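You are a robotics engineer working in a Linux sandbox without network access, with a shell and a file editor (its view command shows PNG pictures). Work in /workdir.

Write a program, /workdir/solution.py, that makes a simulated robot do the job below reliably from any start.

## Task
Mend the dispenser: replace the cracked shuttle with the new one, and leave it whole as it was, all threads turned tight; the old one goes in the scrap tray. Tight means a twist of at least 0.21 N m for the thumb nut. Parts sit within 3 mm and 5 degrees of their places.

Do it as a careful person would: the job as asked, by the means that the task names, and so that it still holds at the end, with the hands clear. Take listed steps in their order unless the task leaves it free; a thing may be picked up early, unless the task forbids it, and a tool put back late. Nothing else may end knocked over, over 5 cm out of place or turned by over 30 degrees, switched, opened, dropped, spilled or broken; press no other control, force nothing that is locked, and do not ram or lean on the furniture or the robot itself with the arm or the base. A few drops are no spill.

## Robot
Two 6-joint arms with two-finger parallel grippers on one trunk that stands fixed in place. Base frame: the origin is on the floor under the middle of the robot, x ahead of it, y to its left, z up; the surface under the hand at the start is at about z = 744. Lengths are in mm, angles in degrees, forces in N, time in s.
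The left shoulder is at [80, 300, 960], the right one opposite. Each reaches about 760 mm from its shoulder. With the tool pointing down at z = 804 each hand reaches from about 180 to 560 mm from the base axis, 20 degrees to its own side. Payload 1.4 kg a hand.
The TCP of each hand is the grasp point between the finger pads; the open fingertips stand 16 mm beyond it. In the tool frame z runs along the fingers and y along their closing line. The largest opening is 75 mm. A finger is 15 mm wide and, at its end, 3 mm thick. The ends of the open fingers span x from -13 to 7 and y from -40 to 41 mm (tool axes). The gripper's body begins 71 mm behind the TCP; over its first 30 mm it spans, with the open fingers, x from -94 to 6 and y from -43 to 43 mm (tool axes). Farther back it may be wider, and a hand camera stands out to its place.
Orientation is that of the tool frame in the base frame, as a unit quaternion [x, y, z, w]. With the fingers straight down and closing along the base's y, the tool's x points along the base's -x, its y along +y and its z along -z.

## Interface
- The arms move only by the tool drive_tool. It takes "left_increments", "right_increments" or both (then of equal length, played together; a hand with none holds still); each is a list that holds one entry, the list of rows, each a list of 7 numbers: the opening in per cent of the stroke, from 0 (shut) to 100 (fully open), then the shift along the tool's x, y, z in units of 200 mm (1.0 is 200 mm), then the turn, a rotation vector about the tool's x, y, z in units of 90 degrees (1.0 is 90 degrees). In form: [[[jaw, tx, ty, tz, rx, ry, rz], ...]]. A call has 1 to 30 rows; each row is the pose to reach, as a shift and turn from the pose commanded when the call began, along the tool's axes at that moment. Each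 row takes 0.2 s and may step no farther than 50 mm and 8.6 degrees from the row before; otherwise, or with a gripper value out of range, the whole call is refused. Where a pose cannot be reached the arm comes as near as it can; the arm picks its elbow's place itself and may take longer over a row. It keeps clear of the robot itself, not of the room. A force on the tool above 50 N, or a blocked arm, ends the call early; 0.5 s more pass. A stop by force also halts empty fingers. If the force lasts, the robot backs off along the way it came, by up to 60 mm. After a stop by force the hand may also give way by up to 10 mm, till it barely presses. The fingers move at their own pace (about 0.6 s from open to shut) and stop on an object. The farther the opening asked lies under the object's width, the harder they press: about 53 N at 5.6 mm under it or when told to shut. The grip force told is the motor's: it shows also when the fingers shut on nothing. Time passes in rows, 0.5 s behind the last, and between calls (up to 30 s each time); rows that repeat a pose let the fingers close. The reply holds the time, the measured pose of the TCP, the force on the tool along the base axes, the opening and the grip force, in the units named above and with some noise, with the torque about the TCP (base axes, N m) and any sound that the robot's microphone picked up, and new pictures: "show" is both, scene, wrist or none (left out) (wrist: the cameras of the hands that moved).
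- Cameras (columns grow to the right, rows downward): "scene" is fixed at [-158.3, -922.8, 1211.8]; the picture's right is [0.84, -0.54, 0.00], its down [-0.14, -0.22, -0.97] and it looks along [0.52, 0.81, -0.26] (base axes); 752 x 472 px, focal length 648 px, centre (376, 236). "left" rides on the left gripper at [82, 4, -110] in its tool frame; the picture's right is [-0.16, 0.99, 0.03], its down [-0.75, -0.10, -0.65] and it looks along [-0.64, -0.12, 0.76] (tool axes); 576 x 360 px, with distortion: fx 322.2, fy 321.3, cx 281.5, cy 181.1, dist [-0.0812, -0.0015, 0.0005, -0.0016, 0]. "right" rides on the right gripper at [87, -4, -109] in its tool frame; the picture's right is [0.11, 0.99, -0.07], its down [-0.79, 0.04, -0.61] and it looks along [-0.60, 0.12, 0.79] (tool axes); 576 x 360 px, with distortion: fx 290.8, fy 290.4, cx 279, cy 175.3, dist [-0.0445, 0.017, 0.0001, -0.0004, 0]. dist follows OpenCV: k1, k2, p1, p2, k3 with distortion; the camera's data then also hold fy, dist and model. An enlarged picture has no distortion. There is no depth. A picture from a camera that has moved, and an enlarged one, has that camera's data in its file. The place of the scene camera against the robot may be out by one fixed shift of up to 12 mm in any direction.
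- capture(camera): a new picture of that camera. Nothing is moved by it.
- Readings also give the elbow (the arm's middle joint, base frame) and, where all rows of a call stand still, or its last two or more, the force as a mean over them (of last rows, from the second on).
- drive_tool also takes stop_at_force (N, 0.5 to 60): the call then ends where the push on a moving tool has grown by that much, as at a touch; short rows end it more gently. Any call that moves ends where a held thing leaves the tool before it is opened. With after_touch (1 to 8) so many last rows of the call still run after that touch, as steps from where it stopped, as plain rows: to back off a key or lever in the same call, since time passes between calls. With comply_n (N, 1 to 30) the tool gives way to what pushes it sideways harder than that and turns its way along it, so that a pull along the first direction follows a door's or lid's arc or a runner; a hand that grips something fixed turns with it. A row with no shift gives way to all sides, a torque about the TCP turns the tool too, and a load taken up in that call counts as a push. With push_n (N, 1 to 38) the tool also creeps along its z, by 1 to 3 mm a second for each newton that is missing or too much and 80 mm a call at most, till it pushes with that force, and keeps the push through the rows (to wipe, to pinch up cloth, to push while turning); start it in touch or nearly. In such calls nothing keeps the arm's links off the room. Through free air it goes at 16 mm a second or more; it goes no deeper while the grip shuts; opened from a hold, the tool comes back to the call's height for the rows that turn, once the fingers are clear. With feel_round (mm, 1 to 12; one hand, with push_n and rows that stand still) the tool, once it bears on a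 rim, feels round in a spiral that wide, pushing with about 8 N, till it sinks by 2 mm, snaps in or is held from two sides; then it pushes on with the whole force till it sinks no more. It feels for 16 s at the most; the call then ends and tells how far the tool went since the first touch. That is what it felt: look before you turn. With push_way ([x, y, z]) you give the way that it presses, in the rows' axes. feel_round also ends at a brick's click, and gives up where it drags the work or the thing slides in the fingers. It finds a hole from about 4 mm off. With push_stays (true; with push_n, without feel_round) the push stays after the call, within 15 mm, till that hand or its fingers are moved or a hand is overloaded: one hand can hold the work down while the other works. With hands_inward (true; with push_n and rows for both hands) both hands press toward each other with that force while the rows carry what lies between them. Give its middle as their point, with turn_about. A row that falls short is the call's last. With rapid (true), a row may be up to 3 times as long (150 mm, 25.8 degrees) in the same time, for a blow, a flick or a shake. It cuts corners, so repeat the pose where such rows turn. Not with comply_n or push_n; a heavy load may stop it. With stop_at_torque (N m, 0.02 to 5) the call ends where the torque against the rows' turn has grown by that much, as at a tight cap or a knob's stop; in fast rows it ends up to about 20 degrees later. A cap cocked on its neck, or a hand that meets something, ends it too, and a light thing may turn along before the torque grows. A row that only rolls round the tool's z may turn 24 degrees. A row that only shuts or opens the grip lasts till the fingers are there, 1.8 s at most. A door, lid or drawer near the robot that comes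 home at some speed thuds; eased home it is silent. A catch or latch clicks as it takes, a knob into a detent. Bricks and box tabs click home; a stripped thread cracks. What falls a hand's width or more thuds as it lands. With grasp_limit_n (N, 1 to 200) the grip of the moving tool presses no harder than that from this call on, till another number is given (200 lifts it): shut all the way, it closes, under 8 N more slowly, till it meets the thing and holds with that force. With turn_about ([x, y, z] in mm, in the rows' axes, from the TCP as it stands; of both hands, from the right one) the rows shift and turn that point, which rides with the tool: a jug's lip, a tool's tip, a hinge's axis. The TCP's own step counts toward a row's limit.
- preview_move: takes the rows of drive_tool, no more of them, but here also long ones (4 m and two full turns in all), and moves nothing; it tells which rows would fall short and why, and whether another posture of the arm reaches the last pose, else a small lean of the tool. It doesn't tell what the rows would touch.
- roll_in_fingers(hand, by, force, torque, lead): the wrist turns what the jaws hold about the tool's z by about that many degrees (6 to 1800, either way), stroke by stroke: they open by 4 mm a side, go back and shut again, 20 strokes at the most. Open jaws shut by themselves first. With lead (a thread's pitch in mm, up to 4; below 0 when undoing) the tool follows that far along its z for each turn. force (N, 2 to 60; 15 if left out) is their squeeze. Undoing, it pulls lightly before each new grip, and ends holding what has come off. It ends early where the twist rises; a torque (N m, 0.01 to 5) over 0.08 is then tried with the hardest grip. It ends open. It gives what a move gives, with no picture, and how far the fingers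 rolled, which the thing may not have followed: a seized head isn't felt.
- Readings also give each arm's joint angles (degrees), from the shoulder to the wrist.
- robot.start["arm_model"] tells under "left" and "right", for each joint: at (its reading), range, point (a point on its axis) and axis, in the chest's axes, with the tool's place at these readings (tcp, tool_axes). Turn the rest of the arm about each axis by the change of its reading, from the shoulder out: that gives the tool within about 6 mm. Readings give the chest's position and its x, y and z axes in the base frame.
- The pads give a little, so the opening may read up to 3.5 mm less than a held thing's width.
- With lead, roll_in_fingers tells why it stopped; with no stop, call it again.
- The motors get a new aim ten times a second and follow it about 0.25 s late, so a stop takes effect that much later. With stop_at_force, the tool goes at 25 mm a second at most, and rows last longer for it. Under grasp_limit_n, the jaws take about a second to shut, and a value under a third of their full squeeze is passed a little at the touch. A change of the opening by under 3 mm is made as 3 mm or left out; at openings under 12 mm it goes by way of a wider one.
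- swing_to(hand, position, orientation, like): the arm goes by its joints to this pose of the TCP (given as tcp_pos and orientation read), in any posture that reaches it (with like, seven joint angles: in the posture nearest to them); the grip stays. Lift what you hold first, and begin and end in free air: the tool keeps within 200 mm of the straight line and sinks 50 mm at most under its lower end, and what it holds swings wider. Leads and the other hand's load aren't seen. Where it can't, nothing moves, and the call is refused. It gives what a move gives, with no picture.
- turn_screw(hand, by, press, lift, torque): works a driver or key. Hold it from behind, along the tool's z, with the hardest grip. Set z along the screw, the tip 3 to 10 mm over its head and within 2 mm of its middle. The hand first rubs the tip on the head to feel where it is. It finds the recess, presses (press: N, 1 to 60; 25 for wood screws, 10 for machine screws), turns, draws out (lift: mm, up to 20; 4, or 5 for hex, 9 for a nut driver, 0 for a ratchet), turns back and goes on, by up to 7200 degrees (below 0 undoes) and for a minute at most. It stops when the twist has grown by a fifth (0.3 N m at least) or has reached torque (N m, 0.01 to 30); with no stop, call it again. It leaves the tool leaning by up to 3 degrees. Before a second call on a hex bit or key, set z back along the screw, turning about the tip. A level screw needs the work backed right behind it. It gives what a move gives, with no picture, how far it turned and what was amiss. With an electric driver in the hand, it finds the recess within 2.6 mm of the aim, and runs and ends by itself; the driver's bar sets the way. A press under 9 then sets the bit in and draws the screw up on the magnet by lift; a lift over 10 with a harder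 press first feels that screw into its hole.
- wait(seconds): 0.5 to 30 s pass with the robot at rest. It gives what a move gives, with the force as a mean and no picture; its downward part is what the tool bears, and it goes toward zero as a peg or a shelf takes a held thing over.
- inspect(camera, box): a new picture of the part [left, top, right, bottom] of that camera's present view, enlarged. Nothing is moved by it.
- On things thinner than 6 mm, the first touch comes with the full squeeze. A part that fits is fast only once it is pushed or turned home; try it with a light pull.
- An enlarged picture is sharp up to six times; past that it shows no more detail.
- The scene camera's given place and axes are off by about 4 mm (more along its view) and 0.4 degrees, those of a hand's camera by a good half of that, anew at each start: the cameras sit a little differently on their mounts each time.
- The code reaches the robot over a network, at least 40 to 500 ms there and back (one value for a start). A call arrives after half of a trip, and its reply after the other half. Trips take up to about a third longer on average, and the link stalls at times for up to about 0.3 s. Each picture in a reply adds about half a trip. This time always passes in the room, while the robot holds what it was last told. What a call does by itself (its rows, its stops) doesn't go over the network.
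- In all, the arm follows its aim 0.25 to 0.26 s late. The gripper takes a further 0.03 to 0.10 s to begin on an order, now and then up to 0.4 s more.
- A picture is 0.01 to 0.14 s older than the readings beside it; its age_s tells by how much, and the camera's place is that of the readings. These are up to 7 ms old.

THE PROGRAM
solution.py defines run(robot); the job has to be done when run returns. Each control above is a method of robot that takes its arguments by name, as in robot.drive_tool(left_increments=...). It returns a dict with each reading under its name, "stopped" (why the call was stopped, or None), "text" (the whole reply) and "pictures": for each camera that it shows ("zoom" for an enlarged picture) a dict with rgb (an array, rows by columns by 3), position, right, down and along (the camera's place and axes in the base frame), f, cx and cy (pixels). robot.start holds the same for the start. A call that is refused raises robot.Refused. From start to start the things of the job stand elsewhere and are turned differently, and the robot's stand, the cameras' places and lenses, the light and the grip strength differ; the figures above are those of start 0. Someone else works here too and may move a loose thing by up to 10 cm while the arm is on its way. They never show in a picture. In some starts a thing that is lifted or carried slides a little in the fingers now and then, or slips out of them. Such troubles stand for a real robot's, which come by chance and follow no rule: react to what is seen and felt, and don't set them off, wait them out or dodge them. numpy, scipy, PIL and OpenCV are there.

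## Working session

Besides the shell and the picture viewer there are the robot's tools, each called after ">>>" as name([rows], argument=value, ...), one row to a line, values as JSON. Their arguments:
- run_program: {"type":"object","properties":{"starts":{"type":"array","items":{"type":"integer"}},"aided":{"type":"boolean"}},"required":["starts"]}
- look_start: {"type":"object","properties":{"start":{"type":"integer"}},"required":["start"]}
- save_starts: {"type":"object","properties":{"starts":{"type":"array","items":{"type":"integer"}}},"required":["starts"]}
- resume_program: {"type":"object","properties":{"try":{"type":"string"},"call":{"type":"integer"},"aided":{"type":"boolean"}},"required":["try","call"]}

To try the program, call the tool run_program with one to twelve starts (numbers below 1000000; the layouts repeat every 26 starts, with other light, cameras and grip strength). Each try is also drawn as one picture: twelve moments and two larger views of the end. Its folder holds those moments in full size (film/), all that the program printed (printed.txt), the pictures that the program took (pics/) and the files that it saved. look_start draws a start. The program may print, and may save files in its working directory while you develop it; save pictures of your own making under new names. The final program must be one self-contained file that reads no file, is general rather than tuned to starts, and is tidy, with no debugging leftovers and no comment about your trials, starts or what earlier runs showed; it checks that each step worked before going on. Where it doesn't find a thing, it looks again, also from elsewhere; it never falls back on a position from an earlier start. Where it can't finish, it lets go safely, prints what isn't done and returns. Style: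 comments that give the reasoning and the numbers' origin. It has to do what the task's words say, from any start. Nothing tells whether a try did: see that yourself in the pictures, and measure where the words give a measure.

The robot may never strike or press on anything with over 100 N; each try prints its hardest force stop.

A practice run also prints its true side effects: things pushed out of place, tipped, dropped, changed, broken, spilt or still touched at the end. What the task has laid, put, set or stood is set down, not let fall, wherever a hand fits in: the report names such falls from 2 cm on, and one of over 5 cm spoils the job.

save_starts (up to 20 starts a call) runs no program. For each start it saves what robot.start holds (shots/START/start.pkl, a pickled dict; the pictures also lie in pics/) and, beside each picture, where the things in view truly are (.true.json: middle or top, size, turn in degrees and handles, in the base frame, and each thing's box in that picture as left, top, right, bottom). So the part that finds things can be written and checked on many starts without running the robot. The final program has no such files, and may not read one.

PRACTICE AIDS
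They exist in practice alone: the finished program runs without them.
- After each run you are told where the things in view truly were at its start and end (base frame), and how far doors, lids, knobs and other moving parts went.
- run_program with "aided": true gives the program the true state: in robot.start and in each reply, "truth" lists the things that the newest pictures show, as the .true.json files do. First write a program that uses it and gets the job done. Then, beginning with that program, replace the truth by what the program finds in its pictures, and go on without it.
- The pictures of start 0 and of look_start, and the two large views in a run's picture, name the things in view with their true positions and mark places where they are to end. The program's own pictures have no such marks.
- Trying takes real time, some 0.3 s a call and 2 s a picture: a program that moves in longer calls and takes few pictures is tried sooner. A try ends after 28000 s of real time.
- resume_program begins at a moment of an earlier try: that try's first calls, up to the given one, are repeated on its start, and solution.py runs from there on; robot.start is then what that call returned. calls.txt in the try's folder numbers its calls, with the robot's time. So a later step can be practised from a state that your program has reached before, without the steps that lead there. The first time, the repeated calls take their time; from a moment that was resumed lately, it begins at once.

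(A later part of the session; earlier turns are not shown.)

>>> run_program(starts=[231,219,222,224,225,227,229,230,215,211,257,243], aided=true)

```text
start 231: the program ran to its end; ended at 914 s after 409 calls; force stops 0; side effects: none; picture: runs/038_start231/film.png
truly, at the start (base frame, mm): dispenser base middle [470.0, 229.0, 823.0], turned -90.0 degrees; shuttle middle [409.0, -14.0, 760.0], turned 108.0 degrees; guide plate middle [475.0, 229.0, 812.0], turned -90.0 degrees; pink hopper cone middle [475.0, 229.0, 821.0], turned -90.0 degrees; hopper tube middle [475.0, 229.0, 849.0], turned -90.0 degrees; top plate middle [475.0, 229.0, 891.0], turned -90.0 degrees; thumb nut middle [475.0, 276.0, 896.0], turned -90.0 degrees; thumb nut middle [476.0, 182.0, 896.0], turned -90.0 degrees; cracked shuttle middle [478.0, 229.0, 807.0], turned -90.0 degrees; scrap tray top [460.0, -132.0, 750.0], turned -97.0 degrees; scrap tray middle [460.0, -132.0, 760.0], turned -97.0 degrees; folded pink t-shirt middle [424.0, -621.0, 776.0], turned -90.0 degrees; folded pink t-shirt middle [428.0, -628.0, 756.0], turned -93.0 degrees; spinner leaflet middle [772.0, 394.0, 884.0], turned 89.0 degrees; dispenser leaflet middle [759.0, -46.0, 884.0], turned -91.0 degrees; kit leaflet middle [746.0, -544.0, 884.0], turned 75.0 degrees
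truly, at the end (base frame, mm): dispenser base middle [478.0, 226.0, 823.0], turned -88.0 degrees; shuttle middle [486.0, 227.0, 807.0], turned -88.0 degrees; guide plate middle [483.0, 227.0, 812.0], turned -88.0 degrees; pink hopper cone middle [484.0, 227.0, 821.0], turned -87.0 degrees; hopper tube middle [483.0, 227.0, 849.0], turned -91.0 degrees; top plate middle [483.0, 226.0, 891.0], turned -89.0 degrees; thumb nut middle [481.0, 273.0, 896.0], turned -178.0 degrees; thumb nut middle [484.0, 179.0, 896.0], turned -24.0 degrees; cracked shuttle middle [465.0, -123.0, 764.0], turned -97.0 degrees; scrap tray top [460.0, -132.0, 750.0], turned -97.0 degrees; folded pink t-shirt middle [424.0, -621.0, 776.0], turned -90.0 degrees; folded pink t-shirt middle [428.0, -628.0, 756.0], turned -93.0 degrees; scrap tray middle [460.0, -132.0, 760.0], turned -97.0 degrees
Done; size 0.933 real 1812

start 219: the program ran to its end; ended at 1026 s after 468 calls; force stops 0; side effects: none; picture: runs/038_start219/film.png
truly, at the start (base frame, mm): dispenser base middle [513.0, 182.0, 830.0], turned -110.0 degrees; shuttle middle [567.0, 0.0, 760.0], turned 33.0 degrees; guide plate middle [518.0, 180.0, 818.0], turned -110.0 degrees; pink hopper cone middle [518.0, 180.0, 828.0], turned -110.0 degrees; hopper tube middle [518.0, 180.0, 859.0], turned -110.0 degrees; top plate middle [518.0, 180.0, 906.0], turned -110.0 degrees; thumb nut middle [536.0, 230.0, 912.0], turned -110.0 degrees; thumb nut middle [501.0, 131.0, 912.0], turned -110.0 degrees; cracked shuttle middle [521.0, 179.0, 812.0], turned -110.0 degrees; scrap tray top [491.0, -174.0, 748.0], turned -93.0 degrees; scrap tray middle [491.0, -174.0, 759.0], turned -93.0 degrees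; folded pink t-shirt middle [411.0, -600.0, 774.0], turned -94.0 degrees; folded pink t-shirt middle [414.0, -608.0, 754.0], turned -97.0 degrees; kit leaflet middle [778.0, -495.0, 867.0], turned 84.0 degrees; dispenser leaflet middle [764.0, -45.0, 867.0], turned -89.0 degrees
truly, at the end (base frame, mm): dispenser base middle [512.0, 182.0, 830.0], turned -110.0 degrees; shuttle middle [522.0, 179.0, 812.0], turned -110.0 degrees; guide plate middle [519.0, 180.0, 818.0], turned -110.0 degrees; pink hopper cone middle [518.0, 180.0, 828.0], turned -109.0 degrees; hopper tube middle [517.0, 180.0, 859.0], turned -110.0 degrees; top plate middle [517.0, 180.0, 906.0], turned -110.0 degrees; thumb nut middle [536.0, 230.0, 912.0], turned -41.0 degrees; thumb nut middle [500.0, 131.0, 912.0], turned -7.0 degrees; cracked shuttle middle [495.0, -165.0, 764.0], turned -94.0 degrees; scrap tray top [491.0, -174.0, 748.0], turned -93.0 degrees; folded pink t-shirt middle [411.0, -600.0, 774.0], turned -94.0 degrees; folded pink t-shirt middle [414.0, -608.0, 754.0], turned -97.0 degrees; scrap tray middle [491.0, -174.0, 759.0], turned -93.0 degrees
Done; size 1.05 real 2288

start 222: the program ran to its end; ended at 1036 s after 423 calls; force stops 0; side effects: none; picture: runs/038_start222/film.png
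truly, at the start (base frame, mm): dispenser base middle [457.0, 240.0, 825.0], turned -174.0 degrees; shuttle middle [416.0, 52.0, 757.0], turned 97.0 degrees; guide plate middle [458.0, 234.0, 814.0], turned -174.0 degrees; pink hopper cone middle [458.0, 234.0, 823.0], turned -174.0 degrees; hopper tube middle [458.0, 234.0, 853.0], turned -174.0 degrees; top plate middle [458.0, 234.0, 899.0], turned -174.0 degrees; thumb nut middle [509.0, 240.0, 905.0], turned -174.0 degrees; thumb nut middle [407.0, 228.0, 905.0], turned -174.0 degrees; cracked shuttle middle [458.0, 231.0, 808.0], turned -174.0 degrees; scrap tray top [458.0, -101.0, 745.0], turned -110.0 degrees; folded pink t-shirt middle [364.0, -532.0, 771.0], turned -94.0 degrees; folded pink t-shirt middle [367.0, -539.0, 751.0], turned -96.0 degrees; scrap tray middle [458.0, -101.0, 756.0], turned -110.0 degrees; kit leaflet middle [648.0, -426.0, 875.0], turned 130.0 degrees
truly, at the end (base frame, mm): dispenser base middle [458.0, 240.0, 825.0], turned -174.0 degrees; shuttle middle [458.0, 230.0, 808.0], turned -174.0 degrees; guide plate middle [458.0, 233.0, 813.0], turned -174.0 degrees; pink hopper cone middle [459.0, 233.0, 823.0], turned -168.0 degrees; hopper tube middle [459.0, 233.0, 853.0], turned -174.0 degrees; top plate middle [458.0, 233.0, 899.0], turned -174.0 degrees; thumb nut middle [509.0, 239.0, 905.0], turned -167.0 degrees; thumb nut middle [408.0, 229.0, 905.0], turned -171.0 degrees; cracked shuttle middle [462.0, -90.0, 760.0], turned -110.0 degrees; scrap tray top [458.0, -102.0, 745.0], turned -110.0 degrees; folded pink t-shirt middle [364.0, -532.0, 771.0], turned -94.0 degrees; folded pink t-shirt middle [367.0, -539.0, 751.0], turned -96.0 degrees; kit leaflet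 middle [626.0, -451.0, 875.0], turned 138.0 degrees; scrap tray middle [458.0, -102.0, 756.0], turned -110.0 degrees
Done; size 1.015 real 2097

start 224: the program ran to its end; ended at 964 s after 422 calls; force stops 0; side effects: none; picture: runs/038_start224/film.png
truly, at the start (base frame, mm): dispenser base middle [522.0, 196.0, 818.0], turned -61.0 degrees; shuttle middle [469.0, -54.0, 751.0], turned 78.0 degrees; guide plate middle [527.0, 198.0, 807.0], turned -61.0 degrees; pink hopper cone middle [527.0, 198.0, 817.0], turned -61.0 degrees; hopper tube middle [527.0, 198.0, 846.0], turned -61.0 degrees; top plate middle [527.0, 198.0, 891.0], turned -61.0 degrees; thumb nut middle [502.0, 242.0, 897.0], turned -61.0 degrees; thumb nut middle [551.0, 154.0, 897.0], turned -61.0 degrees; cracked shuttle middle [529.0, 200.0, 801.0], turned -61.0 degrees; scrap tray top [532.0, -173.0, 740.0], turned -77.0 degrees; scrap tray middle [532.0, -173.0, 751.0], turned -77.0 degrees; folded pink t-shirt middle [546.0, -582.0, 766.0], turned -83.0 degrees; folded pink t-shirt middle [551.0, -588.0, 746.0], turned -86.0 degrees; spinner leaflet middle [769.0, 468.0, 868.0], turned 96.0 degrees
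truly, at the end (base frame, mm): dispenser base middle [517.0, 195.0, 818.0], turned -63.0 degrees; shuttle middle [525.0, 200.0, 801.0], turned -63.0 degrees; guide plate middle [522.0, 198.0, 807.0], turned -63.0 degrees; pink hopper cone middle [522.0, 198.0, 817.0], turned -63.0 degrees; hopper tube middle [522.0, 198.0, 846.0], turned -62.0 degrees; top plate middle [522.0, 198.0, 891.0], turned -63.0 degrees; thumb nut middle [498.0, 242.0, 897.0], turned -88.0 degrees; thumb nut middle [545.0, 153.0, 897.0], turned 35.0 degrees; cracked shuttle middle [529.0, -162.0, 755.0], turned -78.0 degrees; scrap tray top [532.0, -173.0, 740.0], turned -77.0 degrees; folded pink t-shirt middle [546.0, -582.0, 766.0], turned -83.0 degrees
Done; size 1.006 real 1849

start 225: the program ran to its end; ended at 1038 s after 416 calls; force stops 0; side effects: none; picture: runs/038_start225/film.png
truly, at the start (base frame, mm): dispenser base middle [434.0, 78.0, 824.0], turned -106.0 degrees; shuttle middle [532.0, -74.0, 752.0], turned -75.0 degrees; guide plate middle [440.0, 76.0, 812.0], turned -106.0 degrees; pink hopper cone middle [440.0, 76.0, 822.0], turned -106.0 degrees; hopper tube middle [440.0, 76.0, 853.0], turned -106.0 degrees; top plate middle [440.0, 76.0, 901.0], turned -106.0 degrees; thumb nut middle [454.0, 128.0, 907.0], turned -106.0 degrees; thumb nut middle [425.0, 25.0, 907.0], turned -106.0 degrees; cracked shuttle middle [443.0, 75.0, 805.0], turned -106.0 degrees; scrap tray top [642.0, -152.0, 740.0], turned -51.0 degrees; spinner leaflet middle [402.0, 483.0, 872.0], turned 135.0 degrees; scrap tray middle [642.0, -152.0, 751.0], turned -51.0 degrees; price sign middle [520.0, 609.0, 770.0], turned 149.0 degrees; dispenser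 leaflet middle [710.0, 169.0, 872.0], turned -45.0 degrees
truly, at the end (base frame, mm): dispenser base middle [433.0, 78.0, 824.0], turned -106.0 degrees; shuttle middle [442.0, 75.0, 805.0], turned -106.0 degrees; guide plate middle [439.0, 76.0, 812.0], turned -106.0 degrees; pink hopper cone middle [439.0, 75.0, 822.0], turned -106.0 degrees; hopper tube middle [439.0, 76.0, 853.0], turned -105.0 degrees; top plate middle [439.0, 76.0, 901.0], turned -105.0 degrees; thumb nut middle [453.0, 128.0, 907.0], turned -24.0 degrees; thumb nut middle [424.0, 25.0, 907.0], turned -41.0 degrees; cracked shuttle middle [641.0, -139.0, 756.0], turned 128.0 degrees; scrap tray top [642.0, -152.0, 740.0], turned -51.0 degrees; spinner leaflet middle [420.0, 492.0, 872.0], turned 137.0 degrees
Done; size 1.071 real 2185

start 227: the program ran to its end; ended at 888 s after 446 calls; force stops 0; side effects: none; picture: runs/038_start227/film.png
truly, at the start (base frame, mm): dispenser base middle [530.0, 145.0, 825.0], turned -85.0 degrees; shuttle middle [562.0, -81.0, 760.0], turned -91.0 degrees; guide plate middle [536.0, 146.0, 814.0], turned -85.0 degrees; pink hopper cone middle [536.0, 146.0, 823.0], turned -85.0 degrees; hopper tube middle [536.0, 146.0, 851.0], turned -85.0 degrees; top plate middle [536.0, 146.0, 894.0], turned -85.0 degrees; thumb nut middle [532.0, 193.0, 900.0], turned -85.0 degrees; thumb nut middle [539.0, 98.0, 900.0], turned -85.0 degrees; cracked shuttle middle [538.0, 146.0, 808.0], turned -85.0 degrees; scrap tray top [550.0, -239.0, 750.0], turned -88.0 degrees; scrap tray middle [550.0, -239.0, 760.0], turned -88.0 degrees; folded pink t-shirt middle [498.0, -658.0, 776.0], turned -88.0 degrees; spinner leaflet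 middle [801.0, 372.0, 884.0], turned 91.0 degrees
truly, at the end (base frame, mm): dispenser base middle [528.0, 142.0, 825.0], turned -85.0 degrees; shuttle middle [536.0, 143.0, 808.0], turned -85.0 degrees; guide plate middle [534.0, 143.0, 814.0], turned -85.0 degrees; pink hopper cone middle [534.0, 142.0, 823.0], turned -84.0 degrees; hopper tube middle [534.0, 142.0, 851.0], turned -84.0 degrees; top plate middle [534.0, 142.0, 894.0], turned -85.0 degrees; thumb nut middle [476.0, 275.0, 753.0], turned 23.0 degrees; thumb nut middle [534.0, 120.0, 900.0], turned 61.0 degrees; cracked shuttle middle [553.0, -230.0, 764.0], turned -89.0 degrees; scrap tray top [550.0, -239.0, 750.0], turned -88.0 degrees; scrap tray middle [550.0, -239.0, 760.0], turned -88.0 degrees; folded pink t-shirt middle [498.0, -658.0, 776.0], turned -88.0 degrees
Trouble in putting back the first nut: the left hand does not get to its aim.
Trouble in putting back the first nut: the thumb nut meets something on its way down.
Trouble in putting back the first nut: the thumb nut meets something on its way down.
Trouble in putting back the first nut: the thumb nut lies askew in the fingers.
Trouble in putting back the first nut: the thumb nut lies askew in the fingers.
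Trouble in putting back the first nut: the thumb nut lies askew in the fingers.
Trouble in putting back the first nut: the thumb nut lies askew in the fingers.
Trouble in putting back the first nut: the thumb nut lies askew in the fingers.
Trouble in putting back the first nut: the thumb nut lies askew in the fingers.
Trouble in putting back the first nut: the thumb nut lies askew in the fingers.
Not done putting back the first nut

start 229: the program ran to its end; ended at 848 s after 392 calls; force stops 0; side effects: none; picture: runs/038_start229/film.png
truly, at the start (base frame, mm): dispenser base middle [485.0, 218.0, 835.0], turned -62.0 degrees; shuttle middle [545.0, 45.0, 765.0], turned 80.0 degrees; guide plate middle [490.0, 221.0, 823.0], turned -62.0 degrees; pink hopper cone middle [490.0, 221.0, 833.0], turned -62.0 degrees; hopper tube middle [490.0, 221.0, 863.0], turned -62.0 degrees; top plate middle [490.0, 221.0, 910.0], turned -62.0 degrees; thumb nut middle [466.0, 267.0, 916.0], turned -62.0 degrees; thumb nut middle [514.0, 175.0, 916.0], turned -62.0 degrees; cracked shuttle middle [493.0, 222.0, 817.0], turned -62.0 degrees; scrap tray middle [494.0, -181.0, 764.0], turned -106.0 degrees; folded pink t-shirt middle [472.0, -613.0, 780.0], turned -87.0 degrees; folded pink t-shirt middle [477.0, -620.0, 760.0], turned -90.0 degrees
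truly, at the end (base frame, mm): dispenser base middle [484.0, 219.0, 835.0], turned -62.0 degrees; shuttle middle [492.0, 224.0, 817.0], turned -61.0 degrees; guide plate middle [489.0, 222.0, 823.0], turned -62.0 degrees; pink hopper cone middle [489.0, 223.0, 833.0], turned -62.0 degrees; hopper tube middle [489.0, 222.0, 863.0], turned -61.0 degrees; top plate middle [489.0, 222.0, 910.0], turned -62.0 degrees; thumb nut middle [464.0, 267.0, 916.0], turned -20.0 degrees; thumb nut middle [513.0, 176.0, 916.0], turned -6.0 degrees; cracked shuttle middle [499.0, -167.0, 769.0], turned -102.0 degrees; scrap tray top [494.0, -181.0, 754.0], turned -106.0 degrees; folded pink t-shirt middle [472.0, -613.0, 780.0], turned -87.0 degrees; scrap tray middle [494.0, -181.0, 764.0], turned -106.0 degrees; folded pink t-shirt middle [477.0, -620.0, 760.0], turned -90.0 degrees
Done; size 1.034 real 1651

start 230: the program ran to its end; ended at 1002 s after 442 calls; force stops 0; side effects: none; picture: runs/038_start230/film.png
truly, at the start (base frame, mm): dispenser base middle [512.0, 139.0, 826.0], turned -101.0 degrees; shuttle middle [553.0, -23.0, 761.0], turned -136.0 degrees; guide plate middle [517.0, 138.0, 815.0], turned -101.0 degrees; pink hopper cone middle [517.0, 138.0, 824.0], turned -101.0 degrees; hopper tube middle [517.0, 138.0, 853.0], turned -101.0 degrees; top plate middle [517.0, 138.0, 897.0], turned -101.0 degrees; thumb nut middle [526.0, 186.0, 902.0], turned -101.0 degrees; thumb nut middle [508.0, 90.0, 902.0], turned -101.0 degrees; cracked shuttle middle [520.0, 138.0, 809.0], turned -101.0 degrees; scrap tray top [515.0, -157.0, 750.0], turned -108.0 degrees; scrap tray middle [515.0, -157.0, 762.0], turned -108.0 degrees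; folded pink t-shirt middle [464.0, -583.0, 776.0], turned -90.0 degrees; folded pink t-shirt middle [468.0, -590.0, 756.0], turned -93.0 degrees; kit leaflet middle [781.0, -465.0, 885.0], turned 77.0 degrees
truly, at the end (base frame, mm): dispenser base middle [510.0, 140.0, 826.0], turned -100.0 degrees; shuttle middle [518.0, 139.0, 809.0], turned -100.0 degrees; guide plate middle [516.0, 139.0, 815.0], turned -101.0 degrees; pink hopper cone middle [515.0, 140.0, 824.0], turned -100.0 degrees; hopper tube middle [515.0, 140.0, 853.0], turned -100.0 degrees; top plate middle [515.0, 140.0, 897.0], turned -100.0 degrees; thumb nut middle [524.0, 187.0, 902.0], turned -106.0 degrees; thumb nut middle [506.0, 91.0, 902.0], turned -120.0 degrees; cracked shuttle middle [522.0, -147.0, 765.0], turned -108.0 degrees; scrap tray top [515.0, -157.0, 750.0], turned -108.0 degrees; folded pink t-shirt middle [464.0, -583.0, 776.0], turned -90.0 degrees; folded pink t-shirt middle [468.0, -590.0, 756.0], turned -93.0 degrees; scrap tray middle [515.0, -157.0, 762.0], turned -108.0 degrees
Done; size 0.974 real 1812

start 215: the program ran to its end; ended at 1032 s after 501 calls; force stops 0; side effects: none; picture: runs/038_start215/film.png
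truly, at the start (base frame, mm): dispenser base middle [532.0, 144.0, 824.0], turned -91.0 degrees; shuttle middle [482.0, -33.0, 754.0], turned -140.0 degrees; guide plate middle [537.0, 144.0, 812.0], turned -91.0 degrees; pink hopper cone middle [537.0, 144.0, 822.0], turned -91.0 degrees; hopper tube middle [537.0, 144.0, 853.0], turned -91.0 degrees; top plate middle [537.0, 144.0, 901.0], turned -91.0 degrees; thumb nut middle [539.0, 196.0, 907.0], turned -91.0 degrees; thumb nut middle [536.0, 91.0, 907.0], turned -91.0 degrees; cracked shuttle middle [541.0, 144.0, 806.0], turned -91.0 degrees; scrap tray top [514.0, -184.0, 741.0], turned -102.0 degrees; scrap tray middle [514.0, -184.0, 752.0], turned -102.0 degrees; folded pink t-shirt middle [482.0, -597.0, 768.0], turned -89.0 degrees; folded pink t-shirt middle [486.0, -605.0, 748.0], turned -92.0 degrees; kit leaflet middle [766.0, -482.0, 876.0], turned 103.0 degrees
truly, at the end (base frame, mm): dispenser base middle [531.0, 144.0, 824.0], turned -91.0 degrees; shuttle middle [541.0, 144.0, 806.0], turned -92.0 degrees; guide plate middle [537.0, 144.0, 812.0], turned -91.0 degrees; pink hopper cone middle [537.0, 144.0, 822.0], turned -91.0 degrees; hopper tube middle [538.0, 145.0, 853.0], turned -91.0 degrees; top plate middle [538.0, 144.0, 901.0], turned -91.0 degrees; thumb nut middle [538.0, 196.0, 907.0], turned -97.0 degrees; thumb nut middle [536.0, 91.0, 907.0], turned -26.0 degrees; cracked shuttle middle [521.0, -186.0, 757.0], turned -103.0 degrees; scrap tray top [514.0, -184.0, 741.0], turned -102.0 degrees; folded pink t-shirt middle [482.0, -597.0, 768.0], turned -89.0 degrees; folded pink t-shirt middle [486.0, -605.0, 748.0], turned -92.0 degrees; scrap tray middle [514.0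, -184.0, 752.0], turned -102.0 degrees
Trouble in scrapping the cracked shuttle: the left arm stopped: stopped in row 5 (left hand): the held thing left the tool; the commanded pose is now the measured one.
Trouble in scrapping the cracked shuttle: the cracked shuttle isn't seen lying flat in the scrap tray.
Done; size 1.054 real 2075

start 211: the program ran to its end; ended at 1232 s after 519 calls; force stops 0; side effects: none; picture: runs/038_start211/film.png
truly, at the start (base frame, mm): dispenser base middle [532.0, 180.0, 813.0], turned -73.0 degrees; shuttle middle [535.0, -27.0, 746.0], turned -84.0 degrees; guide plate middle [537.0, 182.0, 801.0], turned -73.0 degrees; pink hopper cone middle [537.0, 182.0, 811.0], turned -73.0 degrees; hopper tube middle [537.0, 182.0, 840.0], turned -73.0 degrees; top plate middle [537.0, 182.0, 885.0], turned -73.0 degrees; thumb nut middle [522.0, 230.0, 891.0], turned -73.0 degrees; thumb nut middle [552.0, 134.0, 891.0], turned -73.0 degrees; cracked shuttle middle [540.0, 183.0, 796.0], turned -73.0 degrees; scrap tray top [537.0, -222.0, 735.0], turned -76.0 degrees; scrap tray middle [537.0, -222.0, 746.0], turned -76.0 degrees; folded pink t-shirt middle [544.0, -633.0, 761.0], turned -84.0 degrees; folded pink t-shirt middle [548.0, -640.0, 741.0], turned -87.0 degrees
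truly, at the end (base frame, mm): dispenser base middle [528.0, 180.0, 813.0], turned -74.0 degrees; shuttle middle [537.0, 182.0, 796.0], turned -74.0 degrees; guide plate middle [534.0, 182.0, 801.0], turned -74.0 degrees; pink hopper cone middle [534.0, 182.0, 811.0], turned -74.0 degrees; hopper tube middle [533.0, 182.0, 840.0], turned -73.0 degrees; top plate middle [533.0, 182.0, 885.0], turned -74.0 degrees; thumb nut middle [519.0, 230.0, 891.0], turned -24.0 degrees; thumb nut middle [547.0, 134.0, 891.0], turned -68.0 degrees; cracked shuttle middle [537.0, -210.0, 750.0], turned -76.0 degrees; scrap tray top [537.0, -222.0, 735.0], turned -76.0 degrees; scrap tray middle [537.0, -222.0, 746.0], turned -76.0 degrees
Done; size 0.997 real 2208

start 257: the program ran to its end; ended at 1004 s after 468 calls; force stops 0; side effects: none; picture: runs/038_start257/film.png
truly, at the start (base frame, mm): dispenser base middle [470.0, 229.0, 823.0], turned -90.0 degrees; shuttle middle [409.0, -14.0, 760.0], turned 108.0 degrees; guide plate middle [475.0, 229.0, 812.0], turned -90.0 degrees; pink hopper cone middle [475.0, 229.0, 821.0], turned -90.0 degrees; hopper tube middle [475.0, 229.0, 849.0], turned -90.0 degrees; top plate middle [475.0, 229.0, 891.0], turned -90.0 degrees; thumb nut middle [475.0, 276.0, 896.0], turned -90.0 degrees; thumb nut middle [476.0, 182.0, 896.0], turned -90.0 degrees; cracked shuttle middle [478.0, 229.0, 807.0], turned -90.0 degrees; scrap tray top [460.0, -132.0, 750.0], turned -97.0 degrees; scrap tray middle [460.0, -132.0, 760.0], turned -97.0 degrees; folded pink t-shirt middle [424.0, -621.0, 776.0], turned -90.0 degrees; folded pink t-shirt middle [428.0, -628.0, 756.0], turned -93.0 degrees; spinner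 leaflet middle [772.0, 394.0, 884.0], turned 89.0 degrees; kit leaflet middle [746.0, -544.0, 884.0], turned 75.0 degrees; dispenser leaflet middle [759.0, -46.0, 884.0], turned -91.0 degrees
truly, at the end (base frame, mm): dispenser base middle [464.0, 229.0, 823.0], turned -89.0 degrees; shuttle middle [473.0, 229.0, 807.0], turned -88.0 degrees; guide plate middle [470.0, 228.0, 812.0], turned -89.0 degrees; pink hopper cone middle [470.0, 228.0, 821.0], turned -88.0 degrees; hopper tube middle [469.0, 229.0, 849.0], turned -89.0 degrees; top plate middle [470.0, 229.0, 891.0], turned -90.0 degrees; thumb nut middle [469.0, 276.0, 896.0], turned -173.0 degrees; thumb nut middle [471.0, 182.0, 896.0], turned -166.0 degrees; cracked shuttle middle [463.0, -132.0, 764.0], turned -97.0 degrees; scrap tray top [460.0, -132.0, 750.0], turned -97.0 degrees; folded pink t-shirt middle [424.0, -621.0, 776.0], turned -90.0 degrees; folded pink t-shirt middle [428.0, -628.0, 756.0], turned -93.0 degrees; scrap tray middle [460.0, -132.0, 760.0], turned -97.0 degrees
Trouble in fitting the new shuttle: the new shuttle lies otherwise than it seemed.
Done; size 0.932 real 1925

start 243: the program ran to its end; ended at 1055 s after 429 calls; force stops 0; side effects: none; picture: runs/038_start243/film.png
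truly, at the start (base frame, mm): dispenser base middle [461.0, 255.0, 830.0], turned -4.0 degrees; shuttle middle [582.0, 75.0, 764.0], turned -7.0 degrees; guide plate middle [462.0, 260.0, 819.0], turned -4.0 degrees; pink hopper cone middle [462.0, 260.0, 828.0], turned -4.0 degrees; hopper tube middle [462.0, 260.0, 857.0], turned -4.0 degrees; top plate middle [462.0, 260.0, 901.0], turned -4.0 degrees; thumb nut middle [413.0, 264.0, 906.0], turned -4.0 degrees; thumb nut middle [510.0, 256.0, 906.0], turned -4.0 degrees; cracked shuttle middle [462.0, 263.0, 813.0], turned -4.0 degrees; scrap tray top [425.0, 19.0, 753.0], turned -104.0 degrees; folded pink t-shirt middle [469.0, -579.0, 779.0], turned -88.0 degrees; folded pink t-shirt middle [473.0, -587.0, 759.0], turned -90.0 degrees; scrap tray middle [425.0, 19.0, 763.0], turned -104.0 degrees
truly, at the end (base frame, mm): dispenser base middle [453.0, 260.0, 830.0], turned -8.0 degrees; shuttle middle [453.0, 269.0, 813.0], turned -8.0 degrees; guide plate middle [453.0, 266.0, 819.0], turned -8.0 degrees; pink hopper cone middle [453.0, 266.0, 828.0], turned -9.0 degrees; hopper tube middle [453.0, 266.0, 857.0], turned -8.0 degrees; top plate middle [453.0, 266.0, 901.0], turned -7.0 degrees; thumb nut middle [405.0, 273.0, 906.0], turned 56.0 degrees; thumb nut middle [502.0, 259.0, 906.0], turned 40.0 degrees; cracked shuttle middle [433.0, 32.0, 768.0], turned -103.0 degrees; folded pink t-shirt middle [469.0, -579.0, 779.0], turned -88.0 degrees; folded pink t-shirt middle [473.0, -587.0, 759.0], turned -90.0 degrees
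Done; size 0.975 real 1889
```

```bash
cd /workdir; cat tools/track.py | head -30; python3 tools/track.py runs/038_start222 "kit leaflet" | awk '{k=$0; sub(/^[^\[]*/,"",k); if(k!=p)print; p=k}' | head -20; python3 tools/track.py runs/038_start225 "spinner leaflet" | awk '{k=$0; sub(/^[^\[]*/,"",k); if(k!=p)print; p=k}' | head -20
```

```text
import pickle,sys,numpy as np
run,name=sys.argv[1:3]; lo,hi=(map(int,sys.argv[3:5]) if len(sys.argv)>3 else (0,9999))
rec=pickle.load(open(f'/workdir/runs/{run}/rec.pkl','rb')); last=None
for i,(c,a,r) in enumerate(rec):
    if not lo<=i+1<=hi or c not in('capture','inspect'): continue
    th=[(*map(int,t['centre']),int(t['yaw']),t['tilt']) for t in r.get('truth',[]) if t['name'] in name.split(',') and 'centre' in t]
    if th and th!=last: print(i+1,*th); last=thTraceback (most recent call last):
  File "/workdir/tools/track.py", line 3, in <module>
    rec=pickle.load(open(f'/workdir/runs/{run}/rec.pkl','rb')); last=None
                    ~~~~^^^^^^^^^^^^^^^^^^^^^^^^^^^^^^^^^^^^^
FileNotFoundError: [Errno 2] No such file or directory: '/workdir/runs/runs/038_start222/rec.pkl'
Traceback (most recent call last):
  File "/workdir/tools/track.py", line 3, in <module>
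    rec=pickle.load(open(f'/workdir/runs/{run}/rec.pkl','rb')); last=None
                    ~~~~^^^^^^^^^^^^^^^^^^^^^^^^^^^^^^^^^^^^^
FileNotFoundError: [Errno 2] No such file or directory: '/workdir/runs/runs/038_start225/rec.pkl'
```

```bash
cd /workdir && n=$(grep -n "STEP 6" runs/038_start227/log.txt | cut -d: -f1); sed -n "$n,$((n+110))p" runs/038_start227/log.txt | cut -c1-170
```

```text
    STEP 6 putting back the first nut
    NUTHAND left 25 -83.66 56.34
    path 4 1.0 [ 18.79 265.27  38.49 474.2 ] 1.52 0
    #231 drive R 30r rapid=True t537.1 p[220.2,-377.7,1034.5] F[-2.4,1.5,-3.2] M[-0.04,0.0,-0.05] w48.1 g0.1 
    #232 drive R 2r rapid=True t538.3 p[257.3,-393.4,1033.0] F[-1.7,2.0,-2.6] M[0.01,-0.01,-0.02] w48.1 g0.0 
    path 2 0.95 [ 38.5  495.98  22.41 670.58] 0.82 0
    #233 drive L 15r rapid=True t542.0 p[524.2,173.0,950.6] F[-2.9,0.8,1.2] M[0.03,0.09,0.02] w37.1 g0.1 
    #234 cap left
    look left 0.69 res [-0.13 -4.78 10.45  0.83  0.53 -0.17] moved [3.4  0.17]
    refine thumb nut 1.0 [-1.26 -5.99  0.02 -0.15  0.09  0.  ]
    #235 drive L 2r rapid=True t543.6 p[528.0,171.2,932.0] F[5.6,-0.6,2.5] M[0.04,0.04,0.0] w37.1 g0.1 
    #236 drive L 7r rapid=True t545.7 p[528.0,170.4,915.2] F[-0.2,0.4,0.5] M[-0.01,0.01,0.01] w37.1 g0.0 
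      glide miss [ 0.89  0.14  0.77  0.03 -0.12  0.12]
    #237 cap left
    look left 0.73 res [-0.9  -1.01  9.92  0.67  0.21 -0.21] moved [1.3  0.21]
    refine thumb nut 0.9 [ 0.93  4.34 -0.02 -0.37  0.13  0.  ]
    #238 drive L 6r rapid=True t548.1 p[528.5,170.3,912.9] F[3.3,-0.7,0.2] M[-0.01,0.02,-0.01] w37.1 g0.0 
      glide miss [0.49 0.85 0.57 0.2  0.17 0.01]
    #239 drive L 1r rapid=True t549.2 p[528.0,170.4,914.6] F[-4.82,1.1,-0.13] M[-0.05,-0.03,-0.03] w22.6 g53.2 
    #240 drive L 6r rapid=True t551.1 p[526.8,171.0,916.1] F[3.2,-0.8,1.0] M[0.02,0.05,-0.03] w22.6 g53.4 
      glide miss [ 1.11 -0.59  1.17 -0.13 -0.23  0.17]
    #241 drive L 8r rapid=True t553.4 p[527.0,184.0,914.7] F[-0.9,-2.2,-1.3] M[-0.01,-0.05,0.03] w22.6 g52.7 
      glide miss [-0.14 11.28  2.64  1.77  0.15  1.09]
    #242 drive L 6r rapid=True t555.3 p[526.3,185.1,917.3] F[1.4,-3.3,-0.5] M[0.0,-0.05,0.0] w22.6 g53.0 
      glide miss [ 0.5  10.17  0.05  1.86  0.05  0.96]
    #243 drive L 7r rapid=True t557.4 p[525.8,185.2,918.6] F[7.0,-3.6,1.3] M[0.0,0.05,-0.07] w22.6 g52.9 
      glide miss [ 0.96 10.07 -1.22  2.05 -0.41  0.64]
    #244 drive L 8r rapid=True t559.7 p[525.6,185.6,918.7] F[-0.2,-4.0,-0.8] M[-0.03,-0.02,-0.01] w22.6 g52.4 
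      glide miss [ 1.18  9.66 -1.31  2.43 -0.2   0.86]
    TROUBLE putting back the first nut the left hand does not get to its aim
    NUTHAND left 25 -88.66 61.34
    #245 cap left
    look left 0.74 res [ 1.01 -0.07 10.25  0.05  0.71 -0.  ] moved [5.74 0.95]
    refine thumb nut 0.9 [-0.07 -0.99 -1.18 -1.42  0.11 -0.  ]
    #246 drive L 7r rapid=True t562.5 p[525.1,183.2,918.4] F[-9.7,-0.8,-3.0] M[0.01,-0.04,-0.01] w22.6 g53.2 
      glide miss [ 3.44 -5.78 -0.19  0.02 -1.04 -0.44]
    #247 drive L 6r rapid=True t564.5 p[527.5,182.5,917.7] F[1.1,-0.9,-0.1] M[-0.01,0.08,-0.01] w22.6 g53.0 
      glide miss [ 1.05 -5.05  0.47 -0.33 -0.56 -0.63]
    #248 drive L 7r rapid=True t566.6 p[528.5,182.0,917.9] F[-3.3,-0.4,-1.3] M[0.01,0.0,0.01] w22.6 g53.0 
      glide miss [ 0.06 -4.53  0.23 -0.6  -0.04 -0.33]
    #249 drive L 8r rapid=True t568.9 p[530.5,181.9,919.8] F[0.3,-0.3,0.6] M[-0.03,0.03,0.0] w22.6 g52.8 
      glide miss [-1.98 -4.39 -1.69 -0.72  0.47 -0.18]
    #250 drive L 8r rapid=True t571.1 p[529.6,180.2,914.0] F[5.2,-1.4,3.6] M[0.03,0.04,-0.01] w22.6 g52.8 
      glide miss [-0.9  -2.73 -4.82 -0.3   0.6  -0.37]
    #251 drive L 8r rapid=True t573.5 p[529.7,180.1,913.2] F[-2.9,0.9,2.3] M[0.01,0.02,-0.01] w22.6 g53.1 
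      glide miss [ -0.93  -2.65 -14.04   0.05   1.07  -0.48]
    RESTS 10.04
    TROUBLE putting back the first nut the thumb nut meets something on its way down
    NUTHAND left 25 -88.03 61.97
    #252 cap left
    look left 0.73 res [ 0.53 -0.79 10.67  0.59  0.4  -0.  ] moved [5.31 0.59]
    refine thumb nut 0.96 [-0.14  0.24  0.03  0.3   0.15  0.  ]
    #253 drive L 7r rapid=True t576.3 p[530.1,181.9,918.1] F[3.5,-0.2,0.4] M[0.08,0.0,0.02] w22.6 g53.1 
      glide miss [-0.19 -1.51 -0.41 -0.47  0.23 -0.13]
    #254 drive L 6r rapid=True t578.2 p[527.6,175.7,916.0] F[-0.9,-0.3,-0.7] M[0.0,0.01,0.0] w22.6 g52.9 
      glide miss [ 0.23 -2.63  1.7  -0.4  -0.11 -0.22]
    #255 drive L 6r rapid=True t580.1 p[526.8,173.4,917.0] F[-10.9,1.6,-3.6] M[-0.02,-0.11,-0.04] w22.6 g53.4 
      glide miss [ 1.06 -0.33  0.69 -0.26  0.1  -0.19]
    #256 drive L 7r rapid=True t582.2 p[528.4,173.9,913.9] F[3.8,-1.2,2.1] M[0.06,0.06,0.02] w22.6 g53.2 
      glide miss [-0.47 -0.83 -5.15 -0.17  0.47 -0.09]
    RESTS 11.15
    TROUBLE putting back the first nut the thumb nut meets something on its way down
    NUTHAND left 25 -88.64 61.36
    #257 cap left
    look left 0.78 res [ 0.21 -1.8   9.79  0.6   0.47 -0.09] moved [1.11 0.09]
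    refine thumb nut 0.95 [-0.09 -0.05  0.01 -0.18  0.14 -0.  ]
    #258 drive L 6r rapid=True t584.8 p[528.3,175.9,918.2] F[3.8,-0.6,0.4] M[0.03,0.06,-0.02] w22.6 g53.0 
      glide miss [ 0.08 -2.    0.35 -0.35  0.15 -0.06]
    #259 drive L 6r rapid=True t586.7 p[528.3,172.9,920.3] F[-0.1,0.6,-0.2] M[-0.02,0.03,0.01] w22.6 g52.9 
      glide miss [ 0.06  1.03 -1.72 -0.05 -0.04 -0.1 ]
    #260 drive L 7r rapid=True t588.8 p[529.9,175.1,916.7] F[-9.5,1.4,-2.5] M[0.01,-0.07,-0.02] w22.6 g52.9 
      glide miss [-1.49 -1.18  1.88  0.09  0.13 -0.22]
    #261 drive L 8r rapid=True t591.1 p[527.8,173.9,918.9] F[0.4,-1.2,-0.4] M[0.02,0.01,0.02] w22.6 g52.8 
      glide miss [ 0.59  0.01 -0.32  0.04 -0.11 -0.08]
    #262 drive L 6r rapid=True t593.0 p[528.1,173.9,919.7] F[4.3,0.2,1.5] M[0.03,0.02,-0.02] w22.6 g53.0 
      glide miss [ 0.05  0.22 -1.13 -0.17  0.03 -0.02]
    #263 drive L 7r rapid=True t595.1 p[527.5,173.9,913.7] F[-0.2,-0.3,-0.1] M[0.04,0.02,0.03] w22.6 g52.9 
      glide miss [ 0.81  0.17 -4.07 -0.02  0.2  -0.14]
    #264 drive L 8r rapid=True t597.4 p[528.8,173.3,913.2] F[1.8,-0.6,4.2] M[0.09,0.12,0.02] w22.6 g53.1 
      glide miss [ -0.43   0.78 -13.59   0.45   0.89  -0.11]
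    RESTS 9.59
    #265 drive L 2r rapid=True t598.7 p[528.4,173.2,912.9] F[2.2,0.5,0.9] M[-0.01,0.0,0.01] w34.5 g0.0 
    #266 drive L 3r rapid=True t600.0 p[528.0,173.0,942.0] F[-4.0,0.5,-1.3] M[-0.03,-0.09,0.01] w34.5 g0.1 
    #267 cap left
    look left 0.75 res [ 0.28 -0.89  9.92  1.23  0.5   0.25] moved [1.47 0.25]
    refine thumb nut 0.51 [ 0.61  1.77 -0.02  0.02  0.02 -0.  ]
    path 2 1.0 [ 22.64 661.51   7.75 564.97] 0.08 0
    #268 drive L 3r rapid=True t601.8 p[526.9,173.2,928.5] F[-1.1,1.2,-0.6] M[-0.03,0.03,-0.08] w37.7 g0.0 
    #269 cap left
    look left 0.74 res [-0.32  0.34 10.58  0.36  0.05  0.32] moved [0.98 0.32]
    refine thumb nut 0.6 [-0.09  0.02  0.   -0.06 -0.04 -0.  ]
    #270 drive L 1r rapid=True t603.2 p[527.7,171.8,928.5] F[-0.1,0.7,1.1] M[-0.04,0.06,0.0] w37.7 g0.0 
    #271 drive L 7r rapid=True t605.3 p[528.4,170.2,909.9] F[3.1,-0.3,1.5] M[-0.02,0.07,-0.07] w37.4 g0.1 
      glide miss [-0.13  1.18 -4.97  0.08  0.46  0.08]
    #272 drive L 6r rapid=True t607.2 p[528.7,171.3,909.0] F[-3.4,0.7,1.7] M[0.05,0.04,0.0] w37.7 g0.2 
      glide miss [-0.41  0.07 -4.06  0.37  0.44 -0.13]
    #273 drive L 7r rapid=True t609.3 p[528.7,171.1,909.0] F[-0.8,0.3,2.7] M[0.08,-0.01,0.03] w37.4 g0.1 
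      glide miss [-0.44  0.28 -4.05  0.08  0.07 -0.01]
    #274 drive L 8r rapid=True t611.6 p[528.5,171.0,908.8] F[-0.8,0.3,4.0] M[0.07,0.08,-0.01] w37.4 g0.1 
      glide miss [-0.2   0.37 -3.87  0.26  0.48 -0.16]
    #275 cap left
    look left 0.72 res [-0.29 -0.8  11.01  0.41 -0.14 -0.  ] moved [0.3 0. ]
    refine thumb nut 0.6 [-0.12  0.19 -0.    0.04 -0.   -0.  ]
    #276 drive L 6r rapid=True t614.1 p[528.7,171.7,908.5] F[0.7,-0.8,5.9] M[0.11,0.05,0.03] w37.4 g0.1 
      glide miss [-0.65  0.85 -7.01  0.25  0.77  0.16]
    #277 drive L 1r rapid=True t615.2 p[528.6,171.6,908.7] F[-0.35,-0.44,5.46] M[0.04,0.07,0.05] w22.6 g52.6 
    #278 drive L 8r rapid=True t617.5 p[527.0,174.0,911.0] F[2.3,0.1,0.1] M[0.0,-0.01,0.0] w22.6 g52.5 
      glide miss [ 1.52 -2.32 12.54 -0.69 -1.45  0.1 ]
    #279 drive L 6r rapid=True t619.3 p[528.0,171.7,917.7] F[-0.2,0.6,-1.7] M[0.05,0.0,0.0] w22.6 g52.7 
      glide miss [ 0.47  0.02  5.82 -0.18 -0.54 -0.04]
    #280 drive L 7r rapid=True t621.7 p[528.5,170.0,922.9] F[-10.7,3.2,-2.8] M[-0.05,-0.09,-0.13] w22.6 g53.0 
```

```bash
cd /workdir && python3 tools/track.py 038_start222 "kit leaflet" | head; python3 tools/track.py 038_start225 "spinner leaflet" | head;  n=$(grep -n "STEP 5" runs/038_start227/log.txt | cut -d: -f1); m=$(grep -n "STEP 6" runs/038_start227/log.txt | cut -d: -f1); sed -n "$n,${m}p" runs/038_start227/log.txt | grep -v "^    #\|glide miss\|path " | cut -c1-150; grep -h LOWERED runs/03[4-8]*/log.txt | awk '{print $2}' | sort -n | tr '\n' ' '
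```

```text
6 (648, -426, 875, 130, 0)
42 (626, -451, 875, 138, 0)
6 (402, 483, 872, 135, 0)
48 (420, 492, 872, 137, 0)
    STEP 5 fitting the new shuttle
    EXCHANGE 1.0 left -1 66 0
    PLAN 0.78 right tilt 42.0 [ -0.   -55.78  23.53] None
    note new shuttle 0.88 (array([557.32, -88.16, 737.12]), -91.75845545225835)
    votes [110.  40.  66.  53.  59.   8.  32.   7.]
    refine new shuttle 0.79 [ 0.68 -2.9   2.38 -1.06  0.17  0.12]
    look right 0.86 res [-2.07  6.07  3.2   0.3   1.07 -1.63] moved [1.72 1.62]
    look left 0.8 res [ 5.73  0.63  0.87  0.81 -0.59 -1.41] moved [3.64 1.42]
    look left 0.86 res [ 2.69 -0.61 -0.91  0.47  0.14 -1.4 ] moved [2.06 1.4 ]
    look left 0.85 res [ 2.72 -0.9  -0.63  0.53  0.03 -1.1 ] moved [2.31 1.1 ]
    LIFT 2.0 6.01 6.15
    LIFT 2.73 -0.32 6.15
    look left 0.8 res [ 2.    0.1  -1.54  0.54  0.15 -2.56] moved [0.29 2.56]
    LIFT 2.73 2.06 6.2
    LIFT 2.98 -0.21 6.2
    look left 0.85 res [ 2.7   0.86 -1.95  0.3   0.14 -3.81] moved [0.65 3.81]
    SIDE 0.92 [ 0.02 -3.37 -2.84  1.27  0.   -0.02]
    look right 0.88 res [-2.93  8.57  0.81 -0.22  0.74 -2.7 ] moved [2.3 2.7]
    refine hopper 0.92 [-0.36 -0.   -0.33 -0.    0.27 -0.  ]
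    GAP True 0.33
    look left 0.87 res [ 2.62  0.3  -1.76  0.26  0.09 -3.85] moved [0.09 3.85]
    SIDE 0.81 [ 0.02 -2.2   0.83 -0.3   0.01 -0.01]
    NOSE 10 [-6.11 -7.81  1.61]
    ENTER 2.2 2 [-7.4  -2.52  0.94]
    ENTER 2.2 5 [1.26 1.37 1.4 ]
    ENTER 2.2 12 [-0.02  9.19  1.62]
    ENTER 2.2 20 [-0.02 17.72  1.49]
    SLIDE 35.41 0 1.22
    SLIDE 52.2 0 1.56
    SLIDE 69.0 0 0.67
    look left 0.88 res [ 2.53  0.25 -1.58  0.31  0.1  -3.68] moved [0.1  3.68]
    look right 0.8 res [-0.58  3.65  1.71  0.02  1.55 -1.71] moved [1.56 1.71]
    refine new shuttle 0.53 [-0.1   7.9   0.6  -0.3  -0.    0.05]
    LOWERED 12.48
    SLIDE 88.7 0 3.28
    look right 0.65 res [ 0.37 -0.09 11.41  0.34  1.36 -0.01] moved [0.5  2.33]
    refine new shuttle 0.45 [ 0.2   2.6   0.04 -0.05  0.    0.06]
    HOME 2.8
    CHECKPOINT 5 call 230 real 1152.43
    STEP 6 putting back the first nut
-1.97 -1.75 -1.59 -1.4 -1.39 -1.38 -1.33 -1.33 -1.22 -1.2 -1.18 -1.05 -1.02 -0.98 -0.95 -0.91 -0.82 -0.79 -0.74 -0.73 -0.71 -0.69 -0.67 -0.65 -0.54 -0.52 -0.49 -0.43 -0.42 -0.4 -0.4 -0.33 -0.3 -0.29 -0.27 -0.18 -0.15 -0.14 -0.14 -0.13 -0.12 -0.08 0.0 0.01 0.01 0.02 0.09 0.13 0.14 0.15 0.19 0.29 0.3 0.31 0.32 0.4 0.53 0.58 0.65 0.68 0.75 1.12 1.42 1.46 1.49 2.1 2.12 2.27 2.35 3.88 4.86 12.48 
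```

```bash
cd /workdir; n=$(grep -n "SLIDE 35.41" runs/038_start227/log.txt | cut -d: -f1); m=$(grep -n "STEP 6" runs/038_start227/log.txt | cut -d: -f1); sed -n "$n,${m}p" runs/038_start227/log.txt | cut -c1-150; python3 tools/track.py 038_start227 "shuttle,guide plate,dispenser base" 190 240
```

```text
    SLIDE 35.41 0 1.22
    #217 drive R 8r rapid=True t502.9 p[438.4,143.4,832.7] F[-0.8,-0.1,-1.6] M[-0.01,0.07,-0.02] w30.2 g52.7 
      glide miss [ 1.59 -1.03 -0.96 -0.07 -0.45 -0.39]
    SLIDE 52.2 0 1.56
    #218 drive R 8r rapid=True t505.2 p[455.2,145.7,835.5] F[-0.9,1.1,0.4] M[-0.01,0.05,0.03] w30.2 g53.2 
      glide miss [ 0.75 -2.55 -3.46 -0.43 -0.09 -0.29]
    SLIDE 69.0 0 0.67
    #219 cap left
    look left 0.88 res [ 2.53  0.25 -1.58  0.31  0.1  -3.68] moved [0.1  3.68]
    #220 cap right
    look right 0.8 res [-0.58  3.65  1.71  0.02  1.55 -1.71] moved [1.56 1.71]
    refine new shuttle 0.53 [-0.1   7.9   0.6  -0.3  -0.    0.05]
    #221 drive L 30r rapid=True t512.8 p[528.4,180.8,841.2] F[-2.6,2.0,0.6] M[-0.11,-0.08,-0.87] w49.0 g53.2 
    #222 drive L 11r rapid=True t515.7 p[528.2,180.4,840.1] F[-1.1,2.8,2.6] M[-0.17,-0.01,-0.92] w49.0 g52.6 
    LOWERED 12.48
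    #223 drive L 2r rapid=True t517.0 p[528.2,180.4,840.5] F[3.1,1.3,0.4] M[-0.04,0.03,-0.04] w64.1 g0.0 
    #224 drive L 4r rapid=True t518.5 p[525.5,224.3,862.4] F[-9.1,-4.6,0.6] M[-0.01,-0.02,0.01] w64.1 g0.1 
    path 2 0.95 [ 19.76 663.38  38.5  495.98] 0.83 0
    #225 drive L 14r rapid=True t522.2 p[251.6,389.3,1031.5] F[3.2,2.8,4.1] M[-0.07,0.0,-0.03] w64.1 g0.1 
    #226 drive R 7r rapid=True t524.4 p[461.0,148.7,829.7] F[-1.2,-2.3,-0.7] M[0.03,0.07,0.03] w30.2 g52.5 
      glide miss [ 3.28 -0.06 -0.29 -0.   -0.95 -0.12]
    SLIDE 88.7 0 3.28
    #227 drive R 10r rapid=True t527.1 p[472.7,147.4,829.6] F[0.1,0.9,-1.2] M[-0.07,0.21,0.04] w30.2 g53.2 
      glide miss [-2.21  1.63 -0.46 -0.31 -0.06  0.22]
    #228 drive R 2r rapid=True t528.4 p[471.6,148.4,828.6] F[0.3,0.8,0.6] M[-0.04,0.03,0.0] w48.1 g0.0 
    #229 drive R 3r rapid=True t529.8 p[461.8,149.1,863.0] F[7.7,11.9,0.0] M[-0.07,0.04,-0.02] w48.1 g0.1 
    #230 cap right
    look right 0.65 res [ 0.37 -0.09 11.41  0.34  1.36 -0.01] moved [0.5  2.33]
    refine new shuttle 0.45 [ 0.2   2.6   0.04 -0.05  0.    0.06]
    HOME 2.8
    CHECKPOINT 5 call 230 real 1152.43
    STEP 6 putting back the first nut
194 (528, 143, 825, -86, 0) (419, 134, 809, -87, 1) (533, 144, 814, -85, 0)
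197 (528, 143, 825, -86, 0) (419, 134, 809, -87, 1) (533, 143, 814, -85, 0)
201 (528, 143, 825, -86, 0) (419, 134, 809, -87, 1) (533, 144, 828, -85, 1)
204 (528, 142, 825, -85, 0) (419, 134, 809, -87, 1) (533, 143, 828, -84, 1)
208 (528, 142, 825, -85, 0) (440, 131, 809, -75, 1) (533, 143, 828, -84, 1)
219 (528, 142, 825, -85, 0) (519, 141, 815, -84, 1) (533, 143, 828, -84, 1)
230 (528, 142, 825, -85, 0) (535, 143, 808, -85, 0) (534, 143, 814, -85, 0)
```

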